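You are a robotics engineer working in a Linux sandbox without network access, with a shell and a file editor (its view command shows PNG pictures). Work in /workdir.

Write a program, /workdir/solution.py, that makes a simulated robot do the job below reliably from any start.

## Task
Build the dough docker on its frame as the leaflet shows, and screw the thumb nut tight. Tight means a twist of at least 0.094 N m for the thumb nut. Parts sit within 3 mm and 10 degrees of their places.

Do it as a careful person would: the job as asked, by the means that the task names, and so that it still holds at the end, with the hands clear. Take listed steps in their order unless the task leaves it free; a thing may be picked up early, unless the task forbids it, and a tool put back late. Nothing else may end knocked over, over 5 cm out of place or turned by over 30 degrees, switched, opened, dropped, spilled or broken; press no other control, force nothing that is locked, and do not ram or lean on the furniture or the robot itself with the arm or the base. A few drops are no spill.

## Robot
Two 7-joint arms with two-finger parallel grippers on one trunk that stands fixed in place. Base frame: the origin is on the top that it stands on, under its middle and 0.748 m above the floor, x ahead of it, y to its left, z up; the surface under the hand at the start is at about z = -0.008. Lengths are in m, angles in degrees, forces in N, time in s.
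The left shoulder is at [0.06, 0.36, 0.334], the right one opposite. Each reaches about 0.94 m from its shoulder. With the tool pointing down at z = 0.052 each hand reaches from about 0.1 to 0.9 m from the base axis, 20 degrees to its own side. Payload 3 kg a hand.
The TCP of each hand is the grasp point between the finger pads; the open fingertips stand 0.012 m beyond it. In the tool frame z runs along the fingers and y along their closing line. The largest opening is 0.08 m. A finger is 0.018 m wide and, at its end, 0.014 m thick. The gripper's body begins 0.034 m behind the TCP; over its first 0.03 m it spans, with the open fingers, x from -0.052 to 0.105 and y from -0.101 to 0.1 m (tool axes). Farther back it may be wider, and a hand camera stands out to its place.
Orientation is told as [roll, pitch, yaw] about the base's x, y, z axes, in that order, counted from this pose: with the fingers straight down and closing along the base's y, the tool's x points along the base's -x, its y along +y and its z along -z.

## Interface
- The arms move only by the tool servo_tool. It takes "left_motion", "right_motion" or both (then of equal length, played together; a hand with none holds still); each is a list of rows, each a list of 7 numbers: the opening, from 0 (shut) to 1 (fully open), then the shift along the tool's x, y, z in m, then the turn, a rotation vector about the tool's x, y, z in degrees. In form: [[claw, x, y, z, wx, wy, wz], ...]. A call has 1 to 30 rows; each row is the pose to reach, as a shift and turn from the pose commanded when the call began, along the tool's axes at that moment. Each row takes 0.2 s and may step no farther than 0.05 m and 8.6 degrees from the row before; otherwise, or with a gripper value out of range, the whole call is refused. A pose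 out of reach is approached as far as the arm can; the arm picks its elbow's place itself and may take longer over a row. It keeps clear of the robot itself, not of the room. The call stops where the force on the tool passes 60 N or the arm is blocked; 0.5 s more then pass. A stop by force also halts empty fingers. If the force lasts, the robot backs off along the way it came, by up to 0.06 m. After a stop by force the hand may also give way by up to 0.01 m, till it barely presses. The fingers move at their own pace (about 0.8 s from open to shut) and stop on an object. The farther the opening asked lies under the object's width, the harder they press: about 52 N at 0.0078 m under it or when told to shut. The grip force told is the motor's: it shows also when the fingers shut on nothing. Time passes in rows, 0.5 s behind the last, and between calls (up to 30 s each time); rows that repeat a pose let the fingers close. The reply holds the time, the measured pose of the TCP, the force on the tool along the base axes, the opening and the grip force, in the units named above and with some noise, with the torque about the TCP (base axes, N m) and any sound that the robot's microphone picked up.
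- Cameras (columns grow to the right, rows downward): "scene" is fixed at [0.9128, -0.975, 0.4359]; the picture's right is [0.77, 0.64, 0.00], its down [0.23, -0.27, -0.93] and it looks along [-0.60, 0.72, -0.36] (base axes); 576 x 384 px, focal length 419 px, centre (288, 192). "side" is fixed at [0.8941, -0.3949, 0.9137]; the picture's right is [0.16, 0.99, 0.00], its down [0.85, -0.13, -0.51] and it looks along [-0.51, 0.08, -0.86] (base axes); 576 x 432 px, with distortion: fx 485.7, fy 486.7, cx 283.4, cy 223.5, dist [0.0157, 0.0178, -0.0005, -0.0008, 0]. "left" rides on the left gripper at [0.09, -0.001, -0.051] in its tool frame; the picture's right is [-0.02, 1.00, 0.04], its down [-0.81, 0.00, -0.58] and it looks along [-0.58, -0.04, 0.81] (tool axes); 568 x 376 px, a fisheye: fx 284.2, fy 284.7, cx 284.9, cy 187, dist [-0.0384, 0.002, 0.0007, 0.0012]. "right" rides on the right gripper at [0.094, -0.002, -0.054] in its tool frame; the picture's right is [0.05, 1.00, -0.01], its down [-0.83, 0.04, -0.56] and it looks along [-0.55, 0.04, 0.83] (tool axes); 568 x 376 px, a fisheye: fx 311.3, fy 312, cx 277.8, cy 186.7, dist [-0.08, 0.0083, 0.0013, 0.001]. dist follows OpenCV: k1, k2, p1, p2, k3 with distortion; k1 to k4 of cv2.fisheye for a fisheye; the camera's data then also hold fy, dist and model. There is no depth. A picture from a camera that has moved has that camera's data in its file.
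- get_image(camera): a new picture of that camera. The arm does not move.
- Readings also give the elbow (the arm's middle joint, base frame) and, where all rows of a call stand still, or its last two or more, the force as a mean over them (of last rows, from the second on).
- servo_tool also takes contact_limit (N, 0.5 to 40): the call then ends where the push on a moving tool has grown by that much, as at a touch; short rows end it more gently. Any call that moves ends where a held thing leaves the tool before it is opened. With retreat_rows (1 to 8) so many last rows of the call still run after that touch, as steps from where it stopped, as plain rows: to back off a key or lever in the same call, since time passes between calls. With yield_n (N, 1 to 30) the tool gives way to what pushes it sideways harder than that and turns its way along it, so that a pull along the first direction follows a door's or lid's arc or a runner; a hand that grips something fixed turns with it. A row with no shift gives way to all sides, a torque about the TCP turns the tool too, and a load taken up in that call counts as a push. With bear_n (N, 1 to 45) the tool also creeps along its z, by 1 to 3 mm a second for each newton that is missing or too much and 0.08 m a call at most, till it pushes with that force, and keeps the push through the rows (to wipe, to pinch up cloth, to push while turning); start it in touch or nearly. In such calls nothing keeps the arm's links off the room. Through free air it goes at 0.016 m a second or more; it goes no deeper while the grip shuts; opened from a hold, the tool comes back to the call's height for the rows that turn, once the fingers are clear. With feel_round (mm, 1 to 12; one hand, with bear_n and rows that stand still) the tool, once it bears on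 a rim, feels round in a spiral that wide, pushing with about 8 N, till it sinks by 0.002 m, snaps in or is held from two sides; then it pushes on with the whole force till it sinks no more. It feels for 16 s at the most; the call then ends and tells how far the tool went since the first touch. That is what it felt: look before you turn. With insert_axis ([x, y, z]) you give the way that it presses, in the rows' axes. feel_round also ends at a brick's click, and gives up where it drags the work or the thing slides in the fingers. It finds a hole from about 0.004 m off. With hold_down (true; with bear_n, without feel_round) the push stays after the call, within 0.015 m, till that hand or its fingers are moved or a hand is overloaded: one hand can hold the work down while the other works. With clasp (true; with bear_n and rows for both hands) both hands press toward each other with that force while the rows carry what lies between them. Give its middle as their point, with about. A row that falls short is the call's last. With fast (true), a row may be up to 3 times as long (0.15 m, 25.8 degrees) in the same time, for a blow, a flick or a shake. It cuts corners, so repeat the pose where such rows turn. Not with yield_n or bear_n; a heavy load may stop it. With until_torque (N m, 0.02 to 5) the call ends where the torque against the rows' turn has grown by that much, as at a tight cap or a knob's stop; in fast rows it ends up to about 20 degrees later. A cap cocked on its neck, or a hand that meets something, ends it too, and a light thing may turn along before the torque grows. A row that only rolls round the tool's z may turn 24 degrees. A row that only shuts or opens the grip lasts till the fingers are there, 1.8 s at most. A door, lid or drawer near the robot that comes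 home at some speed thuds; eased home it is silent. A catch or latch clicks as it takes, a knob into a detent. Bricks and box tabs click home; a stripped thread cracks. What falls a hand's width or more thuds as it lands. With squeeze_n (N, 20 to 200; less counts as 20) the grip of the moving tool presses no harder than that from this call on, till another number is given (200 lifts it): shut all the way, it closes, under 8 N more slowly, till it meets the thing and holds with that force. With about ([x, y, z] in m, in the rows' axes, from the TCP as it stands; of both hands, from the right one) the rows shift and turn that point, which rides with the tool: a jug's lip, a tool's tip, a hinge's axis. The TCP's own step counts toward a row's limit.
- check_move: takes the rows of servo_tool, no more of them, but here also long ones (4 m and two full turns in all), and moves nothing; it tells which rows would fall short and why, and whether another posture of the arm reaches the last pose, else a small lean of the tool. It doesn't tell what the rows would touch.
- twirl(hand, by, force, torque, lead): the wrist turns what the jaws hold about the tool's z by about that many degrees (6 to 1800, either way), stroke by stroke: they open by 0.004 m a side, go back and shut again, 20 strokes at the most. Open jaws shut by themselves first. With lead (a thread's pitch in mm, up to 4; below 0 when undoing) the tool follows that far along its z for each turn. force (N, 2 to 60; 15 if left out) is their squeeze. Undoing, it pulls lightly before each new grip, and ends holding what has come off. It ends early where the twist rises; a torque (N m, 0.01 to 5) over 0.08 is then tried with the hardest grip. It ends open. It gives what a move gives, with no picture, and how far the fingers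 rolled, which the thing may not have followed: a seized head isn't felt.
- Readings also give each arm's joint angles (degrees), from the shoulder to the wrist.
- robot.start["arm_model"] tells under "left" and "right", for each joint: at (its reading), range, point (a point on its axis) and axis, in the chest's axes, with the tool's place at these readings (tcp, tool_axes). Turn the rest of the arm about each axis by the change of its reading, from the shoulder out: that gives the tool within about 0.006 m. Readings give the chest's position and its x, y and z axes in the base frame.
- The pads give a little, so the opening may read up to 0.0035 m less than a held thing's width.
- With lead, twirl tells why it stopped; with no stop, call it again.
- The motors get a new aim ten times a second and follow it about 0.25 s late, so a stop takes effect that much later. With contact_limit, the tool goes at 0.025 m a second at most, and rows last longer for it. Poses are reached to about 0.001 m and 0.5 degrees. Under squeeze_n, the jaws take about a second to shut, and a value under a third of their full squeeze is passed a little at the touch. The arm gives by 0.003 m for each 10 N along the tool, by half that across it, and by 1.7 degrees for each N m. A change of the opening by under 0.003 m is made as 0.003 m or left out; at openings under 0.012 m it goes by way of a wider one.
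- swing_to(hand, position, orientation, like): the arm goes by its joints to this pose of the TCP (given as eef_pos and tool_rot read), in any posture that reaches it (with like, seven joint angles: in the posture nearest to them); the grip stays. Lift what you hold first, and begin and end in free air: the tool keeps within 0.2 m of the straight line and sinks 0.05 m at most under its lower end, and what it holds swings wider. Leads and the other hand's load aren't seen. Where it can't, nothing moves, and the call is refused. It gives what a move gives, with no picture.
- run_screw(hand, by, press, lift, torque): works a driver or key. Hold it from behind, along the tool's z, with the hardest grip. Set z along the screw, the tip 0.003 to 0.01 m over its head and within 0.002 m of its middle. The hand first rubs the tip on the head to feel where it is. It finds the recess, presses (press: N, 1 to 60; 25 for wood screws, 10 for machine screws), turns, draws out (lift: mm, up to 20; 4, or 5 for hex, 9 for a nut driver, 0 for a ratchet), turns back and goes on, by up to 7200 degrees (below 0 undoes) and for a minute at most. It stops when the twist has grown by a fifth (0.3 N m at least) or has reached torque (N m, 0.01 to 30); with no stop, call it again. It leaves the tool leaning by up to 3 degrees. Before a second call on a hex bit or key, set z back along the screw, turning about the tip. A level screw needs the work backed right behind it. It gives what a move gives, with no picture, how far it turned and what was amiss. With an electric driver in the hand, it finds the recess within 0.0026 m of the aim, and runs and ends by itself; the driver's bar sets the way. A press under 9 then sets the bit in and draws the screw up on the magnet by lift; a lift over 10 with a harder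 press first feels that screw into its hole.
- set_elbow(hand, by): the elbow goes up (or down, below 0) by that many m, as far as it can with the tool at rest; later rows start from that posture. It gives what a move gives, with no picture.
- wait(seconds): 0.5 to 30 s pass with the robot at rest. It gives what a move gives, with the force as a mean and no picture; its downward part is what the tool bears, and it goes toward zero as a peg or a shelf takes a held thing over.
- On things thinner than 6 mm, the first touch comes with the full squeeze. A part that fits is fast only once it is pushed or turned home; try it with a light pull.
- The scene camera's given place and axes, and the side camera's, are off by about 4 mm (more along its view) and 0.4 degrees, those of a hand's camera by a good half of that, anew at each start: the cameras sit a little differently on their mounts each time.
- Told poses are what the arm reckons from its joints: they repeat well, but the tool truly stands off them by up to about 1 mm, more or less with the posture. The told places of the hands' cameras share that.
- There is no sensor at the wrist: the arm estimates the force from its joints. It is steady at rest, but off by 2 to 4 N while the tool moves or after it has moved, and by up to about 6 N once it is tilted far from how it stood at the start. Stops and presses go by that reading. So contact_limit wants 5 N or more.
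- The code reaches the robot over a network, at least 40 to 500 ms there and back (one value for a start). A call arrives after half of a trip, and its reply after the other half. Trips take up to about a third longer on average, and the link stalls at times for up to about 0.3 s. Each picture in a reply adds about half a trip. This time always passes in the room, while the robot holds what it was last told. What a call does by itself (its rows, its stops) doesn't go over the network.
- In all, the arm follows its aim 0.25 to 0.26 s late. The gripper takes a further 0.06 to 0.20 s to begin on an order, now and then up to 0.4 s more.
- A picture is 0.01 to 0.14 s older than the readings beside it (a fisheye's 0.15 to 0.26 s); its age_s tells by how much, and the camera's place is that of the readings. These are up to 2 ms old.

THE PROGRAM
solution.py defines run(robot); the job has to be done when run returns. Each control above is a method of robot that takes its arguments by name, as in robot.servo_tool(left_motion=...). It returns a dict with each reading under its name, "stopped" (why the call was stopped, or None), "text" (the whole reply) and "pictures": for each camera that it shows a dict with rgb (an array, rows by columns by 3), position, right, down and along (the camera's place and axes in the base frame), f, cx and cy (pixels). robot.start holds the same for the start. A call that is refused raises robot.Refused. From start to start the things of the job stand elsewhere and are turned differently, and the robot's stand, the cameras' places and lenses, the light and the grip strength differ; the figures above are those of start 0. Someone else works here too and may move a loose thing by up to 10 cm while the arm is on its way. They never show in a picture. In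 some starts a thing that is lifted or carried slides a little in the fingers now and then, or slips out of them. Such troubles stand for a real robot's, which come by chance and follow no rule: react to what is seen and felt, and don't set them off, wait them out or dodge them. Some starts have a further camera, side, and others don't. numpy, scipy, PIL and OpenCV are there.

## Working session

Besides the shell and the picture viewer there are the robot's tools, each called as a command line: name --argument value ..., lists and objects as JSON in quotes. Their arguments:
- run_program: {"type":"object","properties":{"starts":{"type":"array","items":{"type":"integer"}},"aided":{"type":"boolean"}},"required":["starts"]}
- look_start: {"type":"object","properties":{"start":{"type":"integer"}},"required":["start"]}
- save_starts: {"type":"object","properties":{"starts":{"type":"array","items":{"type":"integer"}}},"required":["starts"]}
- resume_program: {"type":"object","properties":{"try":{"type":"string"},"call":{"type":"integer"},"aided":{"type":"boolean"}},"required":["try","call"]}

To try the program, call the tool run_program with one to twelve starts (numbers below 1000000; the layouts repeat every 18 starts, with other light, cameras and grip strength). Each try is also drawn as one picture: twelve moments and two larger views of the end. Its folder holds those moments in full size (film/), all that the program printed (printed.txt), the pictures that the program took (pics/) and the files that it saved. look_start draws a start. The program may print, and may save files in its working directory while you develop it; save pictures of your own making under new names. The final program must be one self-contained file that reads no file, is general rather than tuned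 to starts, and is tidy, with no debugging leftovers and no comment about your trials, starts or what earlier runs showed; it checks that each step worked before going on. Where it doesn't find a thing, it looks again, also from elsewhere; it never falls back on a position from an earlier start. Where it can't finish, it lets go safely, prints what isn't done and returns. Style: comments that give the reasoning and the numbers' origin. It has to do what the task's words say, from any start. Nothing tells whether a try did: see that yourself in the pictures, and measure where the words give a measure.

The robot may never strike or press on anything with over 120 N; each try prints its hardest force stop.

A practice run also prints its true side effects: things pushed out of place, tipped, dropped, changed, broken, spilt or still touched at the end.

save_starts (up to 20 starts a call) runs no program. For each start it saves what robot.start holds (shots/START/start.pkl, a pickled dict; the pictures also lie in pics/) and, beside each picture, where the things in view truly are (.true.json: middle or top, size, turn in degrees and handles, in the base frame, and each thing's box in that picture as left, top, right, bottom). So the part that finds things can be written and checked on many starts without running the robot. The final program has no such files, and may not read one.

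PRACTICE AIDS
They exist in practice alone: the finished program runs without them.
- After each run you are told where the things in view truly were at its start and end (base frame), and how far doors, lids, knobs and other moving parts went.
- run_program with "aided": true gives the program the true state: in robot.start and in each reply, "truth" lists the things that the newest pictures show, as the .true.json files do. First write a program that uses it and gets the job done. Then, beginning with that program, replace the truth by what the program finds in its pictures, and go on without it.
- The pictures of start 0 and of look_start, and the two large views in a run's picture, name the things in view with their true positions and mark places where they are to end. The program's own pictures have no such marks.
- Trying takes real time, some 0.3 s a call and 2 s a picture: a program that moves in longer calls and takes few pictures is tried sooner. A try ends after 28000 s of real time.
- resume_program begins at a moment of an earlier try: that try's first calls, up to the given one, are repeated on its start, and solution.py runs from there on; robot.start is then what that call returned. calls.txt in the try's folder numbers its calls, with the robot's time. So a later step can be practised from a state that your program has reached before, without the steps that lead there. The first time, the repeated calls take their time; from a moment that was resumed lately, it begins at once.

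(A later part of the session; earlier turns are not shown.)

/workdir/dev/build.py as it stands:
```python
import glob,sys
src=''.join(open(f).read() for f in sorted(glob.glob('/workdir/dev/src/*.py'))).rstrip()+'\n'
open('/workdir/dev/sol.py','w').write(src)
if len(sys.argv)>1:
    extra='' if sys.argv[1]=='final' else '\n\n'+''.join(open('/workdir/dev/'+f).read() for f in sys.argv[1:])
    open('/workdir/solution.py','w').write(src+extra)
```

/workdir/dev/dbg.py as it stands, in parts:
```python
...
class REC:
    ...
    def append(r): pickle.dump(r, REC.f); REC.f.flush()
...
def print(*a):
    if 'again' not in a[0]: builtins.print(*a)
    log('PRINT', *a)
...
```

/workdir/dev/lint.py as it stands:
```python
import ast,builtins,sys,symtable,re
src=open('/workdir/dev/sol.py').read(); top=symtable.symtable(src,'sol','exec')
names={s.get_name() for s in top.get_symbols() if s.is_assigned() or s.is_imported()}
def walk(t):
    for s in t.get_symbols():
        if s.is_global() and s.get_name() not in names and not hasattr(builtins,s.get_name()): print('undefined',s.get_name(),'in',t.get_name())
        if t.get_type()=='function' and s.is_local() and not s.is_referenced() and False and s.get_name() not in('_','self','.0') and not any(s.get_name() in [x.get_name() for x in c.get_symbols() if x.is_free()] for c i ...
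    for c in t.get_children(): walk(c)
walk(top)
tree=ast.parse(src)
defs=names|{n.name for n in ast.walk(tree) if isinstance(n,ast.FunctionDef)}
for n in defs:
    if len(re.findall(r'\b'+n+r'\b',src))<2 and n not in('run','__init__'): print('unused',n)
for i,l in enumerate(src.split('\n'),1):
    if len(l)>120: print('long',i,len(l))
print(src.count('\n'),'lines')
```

resume_program --try "046_start443" --call 491

```text
start 443: the program ran to its end; ended at 916 s after 0 calls; force stops 1, the hardest at 60 N; side effects: the hand isn't clear of pricker nut; picture: runs/047_start443/film.png
truly, at the start (base frame, m): end bush middle [0.454, -0.474, 0.001], turned 73.0 degrees; spiked disc middle [0.571, -0.134, 0.003], turned 130.0 degrees; spacer middle [0.541, -0.059, 0.002], turned 146.0 degrees; spiked disc middle [0.349, -0.081, 0.003], turned -23.0 degrees; spacer middle [0.73, -0.339, 0.002], turned 137.0 degrees; spiked disc middle [0.645, -0.393, 0.003], turned 41.0 degrees; spacer middle [0.356, -0.203, 0.002], turned 96.0 degrees; spiked disc middle [0.631, -0.271, 0.003], turned 164.0 degrees; spacer middle [0.832, -0.297, 0.002], turned 164.0 degrees; spiked disc middle [0.52, -0.415, 0.003], turned 113.0 degrees; spacer middle [0.698, -0.183, 0.002], turned 90.0 degrees; spiked disc middle [0.237, -0.142, 0.003], turned -95.0 degrees; end bush middle [0.21, 0.029, 0.001], turned -22.0 degrees; thumb nut middle [0.458, -0.095, 0.008], turned 24.0 degrees; docker frame middle [0.5, -0.248, 0.093], turned -39.0 degrees; leaflet middle [0.688, 0.048, 0.127], turned -41.0 degrees
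truly, at the end (base frame, m): end bush middle [0.427, -0.19, 0.036], turned 119.0 degrees; spiked disc middle [0.427, -0.19, 0.066], turned 113.0 degrees; spacer middle [0.427, -0.19, 0.077], turned -169.0 degrees; spiked disc middle [0.427, -0.19, 0.045], turned -38.0 degrees; spacer middle [0.427, -0.191, 0.119], turned 137.0 degrees; spiked disc middle [0.427, -0.191, 0.15], turned 21.0 degrees; spacer middle [0.427, -0.19, 0.056], turned 101.0 degrees; spiked disc middle [0.427, -0.191, 0.108], turned 51.0 degrees; spacer middle [0.427, -0.19, 0.14], turned 164.0 degrees; spiked disc middle [0.427, -0.191, 0.129], turned 112.0 degrees; spacer middle [0.427, -0.191, 0.098], turned 90.0 degrees; spiked disc middle [0.427, -0.191, 0.087], turned -98.0 degrees; end bush middle [0.427, -0.191, 0.16], turned -23.0 degrees; thumb nut middle [0.427, -0.19, 0.177], turned -21.0 degrees; docker frame middle [0.504, -0.252, 0.093], turned -39.0 degrees; leaflet middle [0.688, 0.048, 0.127], turned -41.0 degrees
t: 915.7
right_eef_pos: [0.4238, -0.1901, 0.1804]
right_tool_rot: [0.0, 0.0, -10.7]
right_force: [-0.8, -1.8, -0.8]
right_mean force: [-0.7, -1.78, -0.74]
right_ft_torque: [0.07, -0.04, 0.05]
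right_grip_width: 0.0463
right_finger_force: 0.1
right_joint angles: [16.0, -9.4, 9.5, 155.3, 2.7, 34.1, 33.8]
right_elbow: [0.084, -0.339, 0.6588]
stops so far: 1, the hardest at 60 N
fingers rolled: 71.0
strokes: 3
stopped: the twist at the wrist rose to the torque asked for
```

resume_program --try "046_start443" --call 60

```text
start 443: the program ran to its end; ended at 108 s after 0 calls; force stops 0; side effects: none; picture: runs/048_start443/film.png
truly, at the start (base frame, m): end bush middle [0.454, -0.474, 0.001], turned 73.0 degrees; spiked disc middle [0.571, -0.134, 0.003], turned 130.0 degrees; spacer middle [0.541, -0.059, 0.002], turned 146.0 degrees; spiked disc middle [0.349, -0.081, 0.003], turned -23.0 degrees; spacer middle [0.73, -0.339, 0.002], turned 137.0 degrees; spiked disc middle [0.645, -0.393, 0.003], turned 41.0 degrees; spacer middle [0.356, -0.203, 0.002], turned 96.0 degrees; spiked disc middle [0.631, -0.271, 0.003], turned 164.0 degrees; spacer middle [0.832, -0.297, 0.002], turned 164.0 degrees; spiked disc middle [0.52, -0.415, 0.003], turned 113.0 degrees; spacer middle [0.698, -0.183, 0.002], turned 90.0 degrees; spiked disc middle [0.237, -0.142, 0.003], turned -95.0 degrees; end bush middle [0.21, 0.029, 0.001], turned -22.0 degrees; thumb nut middle [0.458, -0.095, 0.008], turned 24.0 degrees; docker frame middle [0.5, -0.248, 0.093], turned -39.0 degrees; leaflet middle [0.688, 0.048, 0.127], turned -41.0 degrees
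truly, at the end (base frame, m): end bush middle [0.454, -0.474, 0.001], turned 73.0 degrees; spiked disc middle [0.571, -0.134, 0.003], turned 130.0 degrees; spacer middle [0.541, -0.059, 0.002], turned 146.0 degrees; spiked disc middle [0.349, -0.081, 0.003], turned -23.0 degrees; spacer middle [0.73, -0.339, 0.002], turned 137.0 degrees; spiked disc middle [0.645, -0.393, 0.003], turned 41.0 degrees; spacer middle [0.356, -0.203, 0.002], turned 96.0 degrees; spiked disc middle [0.631, -0.271, 0.003], turned 164.0 degrees; spacer middle [0.832, -0.297, 0.002], turned 164.0 degrees; spiked disc middle [0.52, -0.415, 0.003], turned 113.0 degrees; spacer middle [0.698, -0.183, 0.002], turned 90.0 degrees; spiked disc middle [0.237, -0.142, 0.003], turned -95.0 degrees; end bush middle [0.21, 0.029, 0.001], turned -22.0 degrees; thumb nut middle [0.458, -0.095, 0.008], turned 24.0 degrees; docker frame middle [0.5, -0.248, 0.093], turned -39.0 degrees; leaflet middle [0.688, 0.048, 0.127], turned -41.0 degrees
t: 108.3
right_eef_pos: [0.3533, -0.2042, 0.0715]
right_tool_rot: [-0.2, 0.0, 21.3]
right_force: [2.0, -1.2, -0.8]
right_ft_torque: [-0.14, 0.26, -0.06]
right_grip_width: 0.0328
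right_finger_force: 0.0
right_joint angles: [28.4, 3.5, -0.5, 167.3, -0.8, 9.2, 7.4]
right_elbow: [0.1498, -0.312, 0.644]
right joints allow a turn about the tool's z of: [160.0, -260.0]
```

```bash
cd /workdir; ls -l --time-style=full-iso runs/046_start442/pics/*.png | tail -2; ls -l --time-style=full-iso runs/046_start4*/film.png | awk '{print $7,$9}'; python3 - <<'E'
import cv2,glob,numpy as np
fs=sorted(glob.glob('runs/046_start442/pics/*.png'))[-6:]; print(fs)
ims=[cv2.imread(f) for f in fs]
cv2.imwrite('view/a.png',np.vstack([np.hstack(ims[:3]),np.hstack(ims[3:])]))
E
```

```text
-rw-r--r-- 1 agent agent 280761 1970-01-01 00:00:00.000000000 +0000 runs/046_start442/pics/805_right.png
-rw-r--r-- 1 agent agent 283464 1970-01-01 00:00:00.000000000 +0000 runs/046_start442/pics/807_right.png
00:00:00.000000000 runs/046_start436/film.png
00:00:00.000000000 runs/046_start437/film.png
00:00:00.000000000 runs/046_start438/film.png
00:00:00.000000000 runs/046_start439/film.png
00:00:00.000000000 runs/046_start440/film.png
00:00:00.000000000 runs/046_start441/film.png
00:00:00.000000000 runs/046_start443/film.png
00:00:00.000000000 runs/046_start444/film.png
00:00:00.000000000 runs/046_start445/film.png
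00:00:00.000000000 runs/046_start446/film.png
00:00:00.000000000 runs/046_start447/film.png
['runs/046_start442/pics/780_right.png', 'runs/046_start442/pics/782_right.png', 'runs/046_start442/pics/793_right.png', 'runs/046_start442/pics/795_right.png', 'runs/046_start442/pics/805_right.png', 'runs/046_start442/pics/807_right.png']
```

View /workdir/view/a.png

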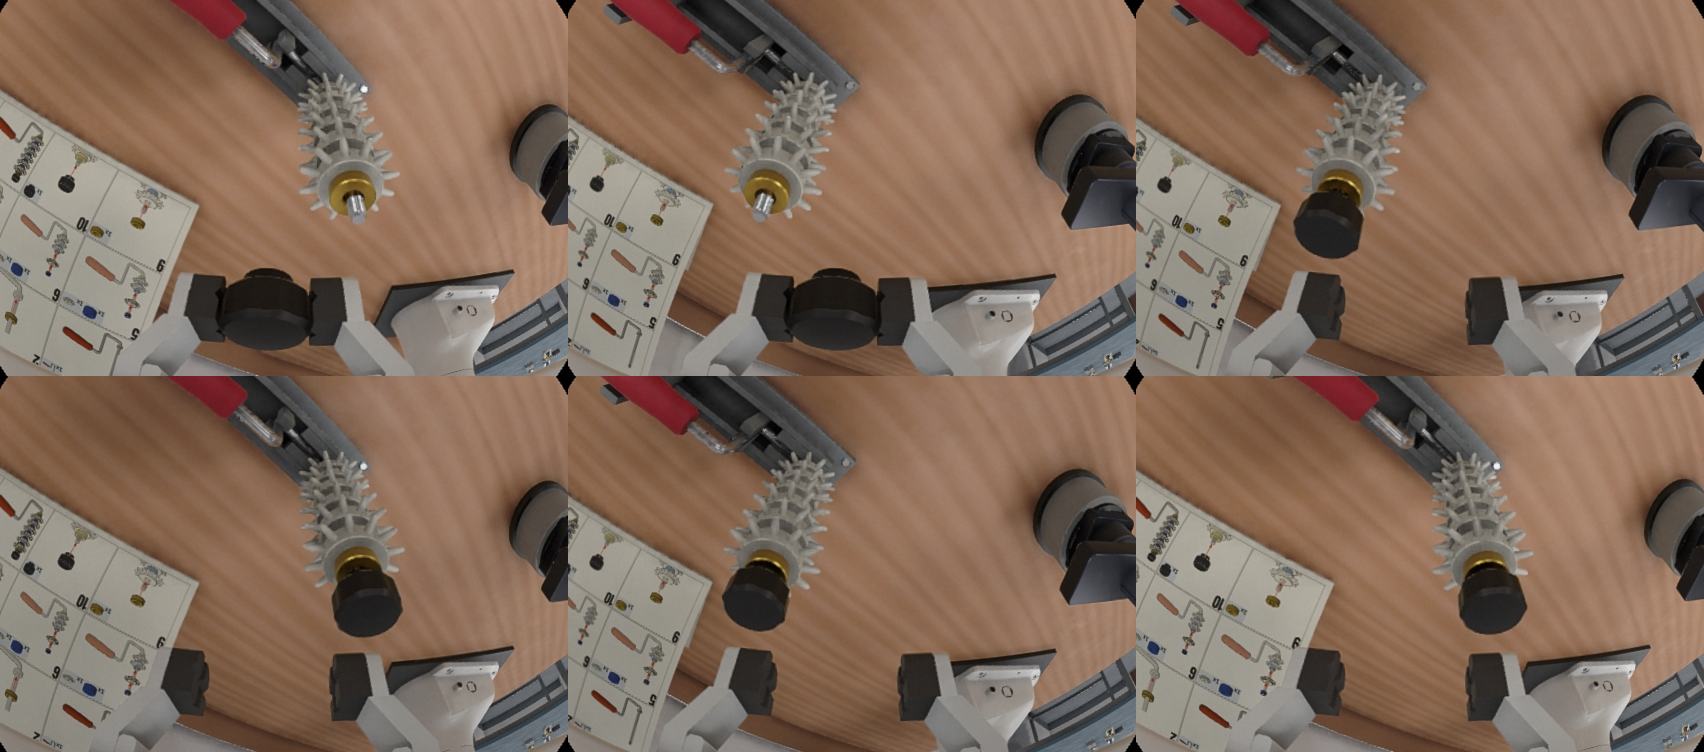

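```bash
cd /workdir; cat > solution.py <<'E'
def run(robot):
    def show(r): print(" | ".join(l for l in r["text"].split("\n") if not l.startswith(("left", "chest", "right_elbow", "right joints"))))
    show(robot.start)
    show(robot.twirl(hand="right", by=1800, force=60, torque=0.3, lead=1.25))
E
```

```text
(no output)
```

resume_program --try "046_start443" --call 479

```text
start 443: the program ran to its end; ended at 884 s after 1 calls; force stops 1, the hardest at 60 N; side effects: the hand isn't clear of pricker disc; picture: runs/049_start443/film.png
truly, at the start (base frame, m): end bush middle [0.454, -0.474, 0.001], turned 73.0 degrees; spiked disc middle [0.571, -0.134, 0.003], turned 130.0 degrees; spacer middle [0.541, -0.059, 0.002], turned 146.0 degrees; spiked disc middle [0.349, -0.081, 0.003], turned -23.0 degrees; spacer middle [0.73, -0.339, 0.002], turned 137.0 degrees; spiked disc middle [0.645, -0.393, 0.003], turned 41.0 degrees; spacer middle [0.356, -0.203, 0.002], turned 96.0 degrees; spiked disc middle [0.631, -0.271, 0.003], turned 164.0 degrees; spacer middle [0.832, -0.297, 0.002], turned 164.0 degrees; spiked disc middle [0.52, -0.415, 0.003], turned 113.0 degrees; spacer middle [0.698, -0.183, 0.002], turned 90.0 degrees; spiked disc middle [0.237, -0.142, 0.003], turned -95.0 degrees; end bush middle [0.21, 0.029, 0.001], turned -22.0 degrees; thumb nut middle [0.458, -0.095, 0.008], turned 24.0 degrees; docker frame middle [0.5, -0.248, 0.093], turned -39.0 degrees; leaflet middle [0.688, 0.048, 0.127], turned -41.0 degrees
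truly, at the end (base frame, m): end bush middle [0.425, -0.188, 0.036], turned 119.0 degrees; spiked disc middle [0.426, -0.189, 0.066], turned 113.0 degrees; spacer middle [0.426, -0.188, 0.077], turned -169.0 degrees; spiked disc middle [0.425, -0.189, 0.045], turned -38.0 degrees; spacer middle [0.426, -0.189, 0.119], turned 137.0 degrees; spiked disc middle [0.426, -0.188, 0.15], turned 22.0 degrees; spiked disc middle [0.426, -0.189, 0.108], turned 51.0 degrees; spacer middle [0.426, -0.188, 0.14], turned 164.0 degrees; spiked disc middle [0.426, -0.188, 0.129], turned 111.0 degrees; spacer middle [0.426, -0.189, 0.098], turned 90.0 degrees; spiked disc middle [0.426, -0.189, 0.087], turned -98.0 degrees; end bush middle [0.426, -0.188, 0.16], turned -23.0 degrees; thumb nut middle [0.426, -0.188, 0.177], turned 48.0 degrees; docker frame middle [0.502, -0.25, 0.093], turned -39.0 degrees; leaflet middle [0.688, 0.048, 0.127], turned -41.0 degrees
t: 813.2 | right_eef_pos: [0.422, -0.189, 0.1846] | right_tool_rot: [0.4, 0.4, 66.2] | right_force: [-0.3, -2.2, 1.8] | right_ft_torque: [-0.35, 0.19, 0.15] | right_grip_width: 0.0294 | right_finger_force: 27.1 | right_joint angles: [22.4, -10.0, 3.1, 155.0, 1.1, 35.6, -41.7] | stops so far: 1, the hardest at 60 N
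t: 883.5 | right_eef_pos: [0.4252, -0.1893, 0.1816] | right_tool_rot: [0.0, -0.1, -83.2] | right_force: [-0.9, -0.2, -1.1] | right_mean force: [-0.87, -0.24, -1.41] | right_ft_torque: [-0.12, 0.0, -0.01] | right_grip_width: 0.0452 | right_finger_force: 0.0 | right_joint angles: [3.9, -10.0, 22.2, 154.9, 6.5, 34.5, 103.6] | stops so far: 1, the hardest at 60 N | fingers rolled: 1050.0 | strokes: 7
```

```bash
cd /workdir; cat solution.py
```

```text
def run(robot):
    def show(r): print(" | ".join(l for l in r["text"].split("\n") if not l.startswith(("left", "chest", "right_elbow", "right joints"))))
    show(robot.start)
    show(robot.twirl(hand="right", by=1800, force=60, torque=0.3, lead=1.25))
```

resume_program --try "046_start443" --call 467

```text
start 443: the program ran to its end; ended at 796 s after 1 calls; force stops 1, the hardest at 60 N; side effects: the hand isn't clear of pricker disc; picture: runs/050_start443/film.png
truly, at the start (base frame, m): end bush middle [0.454, -0.474, 0.001], turned 73.0 degrees; spiked disc middle [0.571, -0.134, 0.003], turned 130.0 degrees; spacer middle [0.541, -0.059, 0.002], turned 146.0 degrees; spiked disc middle [0.349, -0.081, 0.003], turned -23.0 degrees; spacer middle [0.73, -0.339, 0.002], turned 137.0 degrees; spiked disc middle [0.645, -0.393, 0.003], turned 41.0 degrees; spacer middle [0.356, -0.203, 0.002], turned 96.0 degrees; spiked disc middle [0.631, -0.271, 0.003], turned 164.0 degrees; spacer middle [0.832, -0.297, 0.002], turned 164.0 degrees; spiked disc middle [0.52, -0.415, 0.003], turned 113.0 degrees; spacer middle [0.698, -0.183, 0.002], turned 90.0 degrees; spiked disc middle [0.237, -0.142, 0.003], turned -95.0 degrees; end bush middle [0.21, 0.029, 0.001], turned -22.0 degrees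; thumb nut middle [0.458, -0.095, 0.008], turned 24.0 degrees; docker frame middle [0.5, -0.248, 0.093], turned -39.0 degrees; leaflet middle [0.688, 0.048, 0.127], turned -41.0 degrees
truly, at the end (base frame, m): end bush middle [0.423, -0.188, 0.036], turned 120.0 degrees; spiked disc middle [0.423, -0.189, 0.066], turned 114.0 degrees; spacer middle [0.423, -0.188, 0.077], turned -168.0 degrees; spiked disc middle [0.423, -0.188, 0.045], turned -38.0 degrees; spacer middle [0.422, -0.19, 0.119], turned 138.0 degrees; spiked disc middle [0.422, -0.19, 0.15], turned 22.0 degrees; spiked disc middle [0.423, -0.19, 0.108], turned 52.0 degrees; spacer middle [0.422, -0.19, 0.14], turned 165.0 degrees; spiked disc middle [0.422, -0.189, 0.129], turned 112.0 degrees; spacer middle [0.423, -0.19, 0.098], turned 90.0 degrees; spiked disc middle [0.423, -0.189, 0.087], turned -98.0 degrees; end bush middle [0.422, -0.19, 0.16], turned -22.0 degrees; thumb nut middle [0.422, -0.19, 0.181], turned 15.0 degrees; docker frame middle [0.5, -0.25, 0.093], turned -38.0 degrees; leaflet middle [0.688, 0.048, 0.127], turned -41.0 degrees
t: 725.4 | right_eef_pos: [0.4209, -0.1911, 0.1867] | right_tool_rot: [0.3, 0.2, 26.3] | right_force: [-0.6, -0.6, 9.2] | right_ft_torque: [0.11, 0.21, 0.08] | right_grip_width: 0.0302 | right_finger_force: 28.6 | right_joint angles: [9.1, -11.2, 16.8, 155.5, 6.1, 35.6, -5.7] | stops so far: 1, the hardest at 60 N
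t: 796.0 | right_eef_pos: [0.4259, -0.1896, 0.1845] | right_tool_rot: [-0.3, 0.2, -83.7] | right_force: [-1.3, -0.9, -1.8] | right_mean force: [-1.02, -0.72, -1.91] | right_ft_torque: [-0.04, -0.12, 0.14] | right_grip_width: 0.0469 | right_finger_force: 0.0 | right_joint angles: [1.6, -10.4, 24.4, 154.5, 8.0, 35.4, 102.8] | stops so far: 1, the hardest at 60 N | fingers rolled: 1010.0 | strokes: 7
```

```bash
cd /workdir/dev; python3 build.py dbg.py; sed -n '60,467p' ../runs/046_start443/calls.txt | awk '{d=$2-p; p=$2; printf "%s%s:%.1f ", ($4=="get_image"?"P":$4=="check_move"?"\nC":$4=="swing_to"?"W":""), $1, d}' | awk '{printf "%s ", $0}' | cut -c1-4500
```

```text
60:108.3 P61:0.5 62:3.8 63:2.2 64:1.9 P65:0.5 66:1.5  C67:0.3 68:3.4 69:1.7 70:2.8 71:2.3 72:1.7 73:1.2  C74:0.5 75:3.1 W76:1.7 77:1.6 P78:0.6  C79:1.2 80:1.1 P81:0.5 82:3.6 83:2.2 84:1.9 P85:0.5 86:1.6  C87:0.1 88:2.4 P89:0.5 90:1.3 P91:0.6 92:1.6 93:2.0 94:3.3 95:2.4 96:1.5 97:1.6 P98:0.5  C99:0.5 100:2.1 W101:1.6 102:1.7 P103:0.5  C104:1.0 105:1.2 P106:0.6 107:3.6 108:2.2 109:1.7 P110:0.5 111:1.5  C112:0.2 113:2.6 114:1.1 P115:0.5 116:1.3 P117:0.5 118:1.6 119:2.0 120:3.1 121:2.4 122:1.4 123:1.7 P124:0.5  C125:1.1 126:2.0 127:1.7 P128:0.5  C129:1.3 130:1.1 P131:0.5 132:3.8 133:2.2 134:1.9 P135:0.5 136:1.5  C137:0.2 138:2.6 139:1.1 P140:0.5 141:1.3 P142:0.6 143:1.6 144:1.8 145:3.0 146:2.5 147:1.5 148:1.6 P149:0.5  C150:0.6 151:2.2 152:1.7 P153:0.5  C154:0.9 155:1.2 P156:0.5 157:3.6 158:2.0 159:1.9 P160:0.5 161:1.5  C162:0.2 163:2.8 164:1.1 P165:0.5 166:1.4 P167:0.5 168:1.4 169:2.0 170:3.3 171:2.4 172:1.6 173:1.7 P174:0.5  C175:1.0 176:2.3 177:1.6 P178:0.5  C179:1.5 180:1.2 P181:0.6 182:4.0 183:2.1 184:1.8 P185:0.5 186:1.6  C187:0.2 188:3.2 189:1.0 P190:0.5 191:1.3 P192:0.5 193:1.4 194:2.1 195:3.0 196:2.5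 197:1.4 198:1.7 P199:0.5  C200:0.8 201:2.3 202:1.6 P203:0.5  C204:1.1 205:1.0 P206:0.5 207:3.6 208:2.0 209:1.9 210:1.4  C211:0.2 212:1.3 213:2.8 214:2.3 215:1.4 216:1.3  C217:0.4 218:1.2 P219:0.5  C220:1.1 221:1.1 P222:0.5 223:3.6 224:2.0 225:1.8 P226:0.6 227:1.7  C228:0.2 229:2.8 230:1.1 P231:0.5 232:1.3 P233:0.5 234:1.4 235:2.0 236:3.1 237:2.4 238:1.5 239:1.6 P240:0.5  C241:1.5 242:2.9 243:1.6 P244:0.5 245:3.7 246:2.2 247:1.7 P248:0.4 249:1.6  C250:0.2 251:2.2 P252:0.5 253:1.4 P254:0.5 255:1.3 256:2.1 257:3.3 258:2.4 259:1.5 260:1.6 P261:0.6  C262:0.6 263:2.9 264:2.6 265:1.6 P266:0.5  C267:1.1 268:1.4 P269:0.5 270:3.6 271:2.0 272:1.9 273:1.5  C274:0.1 275:1.1 276:2.9 277:2.0 278:1.8 279:1.3  C280:0.4 281:1.5 P282:0.6  C283:0.9 284:1.2 P285:0.6 286:3.5 287:2.0 288:1.9 P289:0.5 290:1.5  C291:0.2 292:2.8 293:2.9 294:1.0 P295:0.6 296:1.3 P297:0.5 298:1.4 299:2.0 300:3.1 301:1.1 302:2.4 303:1.9 304:1.6 P305:0.5  C306:1.4 307:3.0 308:1.7 P309:0.5 310:3.6 311:2.1 312:1.8 P313:0.6 314:1.5  C315:0.2 316:3.4 317:1.1 P318:0.5 319:1.3 P320:0.6 321:1.4 322:1.8 323:3.3 324:2.4 325:1.5 326:1.7 P327:0.5  C328:0.5 329:2.7 W330:1.4 331:1.7 P332:0.5  C333:0.9 334:1.1 P335:0.5 336:3.5 337:2.3 338:1.9 P339:0.5 340:1.5  C341:0.2 342:2.0 P343:0.5 344:1.4 P345:0.5 346:1.4 347:1.8 348:3.1 349:1.4 350:2.5 351:1.9 352:1.6 P353:0.5  C354:1.3 355:3.5 356:1.7 P357:0.5  C358:1.3 359:1.0 P360:0.5 361:3.7 362:2.0 363:1.7 P364:0.5 365:1.5  C366:0.1 367:2.5 368:2.3 369:1.0 P370:0.6 371:1.3 P372:0.5 373:1.4 374:2.0 375:3.3 376:2.5 377:1.4 378:1.7 P379:0.5  C380:0.4 381:2.9 382:1.6 P383:0.5  C384:0.8 385:1.4 P386:0.5 387:3.5 388:2.0 389:1.9 P390:0.5 391:1.5  C392:0.2 393:3.4 W394:1.3 395:1.1 P396:0.5 397:1.3 P398:0.5 399:1.4 400:2.0 401:3.2 402:2.3 403:1.6 404:1.7 P405:0.5  C406:1.1 407:2.9 W408:1.6 409:1.6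 P410:0.5  C411:1.2 412:1.1 P413:0.5 414:3.5 415:2.1 416:1.8 P417:0.5 418:1.6  C419:0.1 420:2.3 P421:0.5 422:1.3 P423:0.5 424:2.5 425:1.9 426:3.2 427:1.7 428:1.4 429:1.4 P430:0.5  C431:0.8 432:2.6 W433:1.4 434:1.6 P435:0.5  C436:1.4 437:1.1 P438:0.4 439:3.7 440:2.2 441:1.9 442:1.4  C443:0.3 444:1.3 445:2.8 446:2.1 447:1.4 448:1.3  C449:0.4 450:1.1 P451:0.5 452:3.7 453:2.3 454:1.1 P455:0.5 456:1.6  C457:0.1 458:2.4 459:2.2 460:1.1 P461:0.5 462:1.3 P463:0.5 464:1.4 465:2.0 466:3.3 467:2.0  
```

run_program --starts '[443,442]' --aided true

```text
start 443: the program ran to its end; ended at 983 s after 521 calls; force stops 0; side effects: none; picture: runs/051_start443/film.png
truly, at the start (base frame, m): end bush middle [0.454, -0.474, 0.001], turned 73.0 degrees; spiked disc middle [0.571, -0.134, 0.003], turned 130.0 degrees; spacer middle [0.541, -0.059, 0.002], turned 146.0 degrees; spiked disc middle [0.349, -0.081, 0.003], turned -23.0 degrees; spacer middle [0.73, -0.339, 0.002], turned 137.0 degrees; spiked disc middle [0.645, -0.393, 0.003], turned 41.0 degrees; spacer middle [0.356, -0.203, 0.002], turned 96.0 degrees; spiked disc middle [0.631, -0.271, 0.003], turned 164.0 degrees; spacer middle [0.832, -0.297, 0.002], turned 164.0 degrees; spiked disc middle [0.52, -0.415, 0.003], turned 113.0 degrees; spacer middle [0.698, -0.183, 0.002], turned 90.0 degrees; spiked disc middle [0.237, -0.142, 0.003], turned -95.0 degrees; end bush middle [0.21, 0.029, 0.001], turned -22.0 degrees; thumb nut middle [0.458, -0.095, 0.008], turned 24.0 degrees; docker frame middle [0.5, -0.248, 0.093], turned -39.0 degrees; leaflet middle [0.688, 0.048, 0.127], turned -41.0 degrees
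truly, at the end (base frame, m): end bush middle [0.425, -0.187, 0.036], turned 69.0 degrees; spiked disc middle [0.425, -0.187, 0.066], turned 109.0 degrees; spacer middle [0.425, -0.187, 0.077], turned 143.0 degrees; spiked disc middle [0.425, -0.187, 0.045], turned -42.0 degrees; spacer middle [0.426, -0.186, 0.119], turned 138.0 degrees; spiked disc middle [0.426, -0.186, 0.15], turned 21.0 degrees; spacer middle [0.425, -0.187, 0.056], turned -54.0 degrees; spiked disc middle [0.426, -0.187, 0.108], turned 51.0 degrees; spacer middle [0.426, -0.186, 0.14], turned 165.0 degrees; spiked disc middle [0.426, -0.186, 0.129], turned 111.0 degrees; spacer middle [0.426, -0.187, 0.098], turned 92.0 degrees; spiked disc middle [0.426, -0.187, 0.087], turned -100.0 degrees; end bush middle [0.426, -0.186, 0.16], turned -21.0 degrees; thumb nut middle [0.427, -0.186, 0.177], turned -19.0 degrees
All parts are on the axle, and the thumb nut is tight.

start 442: the program ran to its end; ended at 1208 s after 625 calls; force stops 0; side effects: none; picture: runs/051_start442/film.png
truly, at the start (base frame, m): end bush middle [0.631, -0.223, -0.005], turned -17.0 degrees; spiked disc middle [0.161, 0.105, -0.004], turned -129.0 degrees; spacer middle [0.423, -0.067, -0.004], turned -44.0 degrees; spiked disc middle [0.096, 0.172, -0.004], turned 131.0 degrees; spacer middle [0.349, -0.36, -0.004], turned -136.0 degrees; spiked disc middle [0.144, -0.01, -0.004], turned 174.0 degrees; spacer middle [0.348, 0.022, -0.004], turned -32.0 degrees; spiked disc middle [0.47, -0.128, -0.004], turned -13.0 degrees; spacer middle [0.388, 0.072, -0.004], turned 176.0 degrees; spiked disc middle [0.46, -0.018, -0.004], turned 10.0 degrees; spacer middle [0.37, -0.274, -0.004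], turned 176.0 degrees; spiked disc middle [0.302, -0.152, -0.004], turned 44.0 degrees; end bush middle [0.226, -0.09, -0.005], turned -70.0 degrees; thumb nut middle [0.453, -0.346, 0.001], turned -22.0 degrees; leaflet middle [0.632, 0.048, 0.115], turned -36.0 degrees; docker frame middle [0.347, -0.112, 0.08], turned -47.0 degrees
truly, at the end (base frame, m): end bush middle [0.286, -0.044, 0.142], turned -19.0 degrees; spiked disc middle [0.285, -0.044, 0.094], turned -166.0 degrees; spacer middle [0.285, -0.045, 0.064], turned -131.0 degrees; spiked disc middle [0.285, -0.044, 0.113], turned 74.0 degrees; spacer middle [0.285, -0.045, 0.103], turned -94.0 degrees; spiked disc middle [0.285, -0.045, 0.055], turned 43.0 degrees; spacer middle [0.285, -0.045, 0.045], turned -18.0 degrees; spiked disc middle [0.286, -0.044, 0.133], turned -135.0 degrees; spacer middle [0.285, -0.045, 0.084], turned -92.0 degrees; spiked disc middle [0.285, -0.045, 0.074], turned 45.0 degrees; spacer middle [0.285, -0.044, 0.123], turned 117.0 degrees; spiked disc middle [0.284, -0.045, 0.035], turned 162.0 degrees; end bush middle [0.285, -0.045, 0.026], turned -21.0 degrees; thumb nut middle [0.286, -0.044, 0.158], turned 53.0 degrees
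All parts are on the axle, and the thumb nut is tight.
```

```bash
cd /workdir; cat > solution.py <<'E'
def run(robot):
    def show(r): print(" | ".join(l for l in r["text"].split("\n") if not l.startswith(("left", "chest", "right_elbow", "right joints"))))
    show(robot.start)
    show(robot.servo_tool(right_motion=[[0, 0, 0, 0, 0, 0, 0]] * 3, squeeze_n=30))
E
```

```text
(no output)
```

resume_program --try "046_start443" --call 453

```text
start 443: the program ran to its end; ended at 707 s after 1 calls; force stops 1, the hardest at 60 N; side effects: pricker nut is still touched; picture: runs/052_start443/film.png
truly, at the start (base frame, m): end bush middle [0.454, -0.474, 0.001], turned 73.0 degrees; spiked disc middle [0.571, -0.134, 0.003], turned 130.0 degrees; spacer middle [0.541, -0.059, 0.002], turned 146.0 degrees; spiked disc middle [0.349, -0.081, 0.003], turned -23.0 degrees; spacer middle [0.73, -0.339, 0.002], turned 137.0 degrees; spiked disc middle [0.645, -0.393, 0.003], turned 41.0 degrees; spacer middle [0.356, -0.203, 0.002], turned 96.0 degrees; spiked disc middle [0.631, -0.271, 0.003], turned 164.0 degrees; spacer middle [0.832, -0.297, 0.002], turned 164.0 degrees; spiked disc middle [0.52, -0.415, 0.003], turned 113.0 degrees; spacer middle [0.698, -0.183, 0.002], turned 90.0 degrees; spiked disc middle [0.237, -0.142, 0.003], turned -95.0 degrees; end bush middle [0.21, 0.029, 0.001], turned -22.0 degrees; thumb nut middle [0.458, -0.095, 0.008], turned 24.0 degrees; docker frame middle [0.5, -0.248, 0.093], turned -39.0 degrees; leaflet middle [0.688, 0.048, 0.127], turned -41.0 degrees
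truly, at the end (base frame, m): end bush middle [0.423, -0.187, 0.036], turned 119.0 degrees; spiked disc middle [0.423, -0.188, 0.066], turned 113.0 degrees; spacer middle [0.422, -0.188, 0.077], turned -169.0 degrees; spiked disc middle [0.422, -0.188, 0.045], turned -38.0 degrees; spacer middle [0.422, -0.189, 0.119], turned 137.0 degrees; spiked disc middle [0.422, -0.19, 0.15], turned 22.0 degrees; spacer middle [0.423, -0.188, 0.056], turned 101.0 degrees; spiked disc middle [0.422, -0.189, 0.108], turned 51.0 degrees; spacer middle [0.422, -0.189, 0.14], turned 164.0 degrees; spiked disc middle [0.422, -0.189, 0.129], turned 112.0 degrees; spacer middle [0.422, -0.189, 0.098], turned 90.0 degrees; spiked disc middle [0.422, -0.189, 0.087], turned -98.0 degrees; end bush middle [0.421, -0.19, 0.16], turned -22.0 degrees; thumb nut middle [0.43, -0.08, 0.008], turned 39.0 degrees; docker frame middle [0.5, -0.249, 0.093], turned -38.0 degrees; leaflet middle [0.688, 0.048, 0.127], turned -41.0 degrees
t: 705.4 | right_eef_pos: [0.4305, -0.0808, 0.0107] | right_tool_rot: [-0.2, 0.2, 126.1] | right_force: [-0.4, -1.2, -0.6] | right_ft_torque: [-0.07, 0.09, 0.13] | right_grip_width: 0.0435 | right_finger_force: 0.0 | right_joint angles: [30.5, 27.4, 4.5, 141.1, -11.3, 11.6, -80.6]
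t: 706.5 | right_eef_pos: [0.4304, -0.0809, 0.0107] | right_tool_rot: [-0.2, 0.2, 126.1] | right_force: [-1.2, -1.2, -1.3] | right_mean force: [-0.86, -1.5, 0.78] | right_ft_torque: [0.02, -0.05, 0.13] | right_grip_width: 0.0302 | right_finger_force: 9.7 | right_joint angles: [30.5, 27.4, 4.5, 141.1, -11.3, 11.5, -80.6] | stops so far: 1, the hardest at 60 N | stopped in row 1 (right hand): the force on the tool passed its limit at 60 N (the readings are from after the stop); the commanded pose is now the measured one
```

```bash
cd /workdir; cat > solution.py <<'E'
import numpy as np
def run(robot):
    rng = np.random.default_rng(1); W = .0436 / .08
    for mode in ("staged", "plain"):
        out = []
        for i in range(14):
            claws = [.0325 / .08] * 3 + [0] * 3 if mode == "staged" else [0] * 6
            r = robot.servo_tool(right_motion=[[c, 2e-4 * (k % 2 == 0), 0, 0, 0, 0, 0] for k, c in enumerate(claws)], squeeze_n=30, contact_limit=12)
            out.append((r["stopped"] or "-")[:110] + " %.0f" % r["right_finger_force"])
            robot.servo_tool(right_motion=[[W, 0, 0, 0, 0, 0, 0]] * 3)
            y, a = rng.uniform(0, .002) * (-1) ** i, rng.uniform(5, 20) * (-1) ** i
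            robot.servo_tool(right_motion=[[W, 0, y * f, 0, 0, 0, a * f] for f in (1 / 3, 2 / 3, 1, 1)])
        print(mode, out)
E
```

```text
(no output)
```

resume_program --try "046_start443" --call 453

```text
start 443: the program ran to its end; ended at 853 s after 84 calls; force stops 0; side effects: pricker disc is still touched; pricker disc is still touched; picture: runs/053_start443/film.png
truly, at the start (base frame, m): end bush middle [0.454, -0.474, 0.001], turned 73.0 degrees; spiked disc middle [0.571, -0.134, 0.003], turned 130.0 degrees; spacer middle [0.541, -0.059, 0.002], turned 146.0 degrees; spiked disc middle [0.349, -0.081, 0.003], turned -23.0 degrees; spacer middle [0.73, -0.339, 0.002], turned 137.0 degrees; spiked disc middle [0.645, -0.393, 0.003], turned 41.0 degrees; spacer middle [0.356, -0.203, 0.002], turned 96.0 degrees; spiked disc middle [0.631, -0.271, 0.003], turned 164.0 degrees; spacer middle [0.832, -0.297, 0.002], turned 164.0 degrees; spiked disc middle [0.52, -0.415, 0.003], turned 113.0 degrees; spacer middle [0.698, -0.183, 0.002], turned 90.0 degrees; spiked disc middle [0.237, -0.142, 0.003], turned -95.0 degrees; end bush middle [0.21, 0.029, 0.001], turned -22.0 degrees; thumb nut middle [0.458, -0.095, 0.008], turned 24.0 degrees; docker frame middle [0.5, -0.248, 0.093], turned -39.0 degrees; leaflet middle [0.688, 0.048, 0.127], turned -41.0 degrees
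truly, at the end (base frame, m): spiked disc middle [0.423, -0.188, 0.068], turned 143.0 degrees; spacer middle [0.423, -0.189, 0.078], turned -164.0 degrees; spiked disc middle [0.423, -0.189, 0.045], turned -41.0 degrees; spiked disc middle [0.421, -0.19, 0.154], turned 53.0 degrees; spacer middle [0.423, -0.189, 0.056], turned 67.0 degrees; spiked disc middle [0.422, -0.19, 0.112], turned 63.0 degrees; spiked disc middle [0.422, -0.19, 0.133], turned 139.0 degrees; spiked disc middle [0.423, -0.189, 0.09], turned -62.0 degrees; end bush middle [0.421, -0.19, 0.163], turned 9.0 degrees; thumb nut middle [0.437, -0.082, 0.008], turned 39.0 degrees; docker frame middle [0.5, -0.25, 0.093], turned -38.0 degrees; leaflet middle [0.688, 0.048, 0.127], turned -41.0 degrees
staged ['- 29', '- 29', '- 29', '- 29', '- 29', '- 28', '- 29', '- 29', '- 29', '- 28', '- 29', '- 29', '- 29', '- 29']
plain ['- 29', '- 29', '- 29', '- 28', '- 29', '- 29', '- 29', '- 27', '- 29', '- 27', '- 28', '- 29', '- 29', '- 28']
```

```bash
cd /workdir/dev; python3 build.py final; python3 lint.py; cmp ../solution.py ../runs/046_start443/solution.py && echo "same file as run 046"
```

```text
1785 lines
same file as run 046
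```

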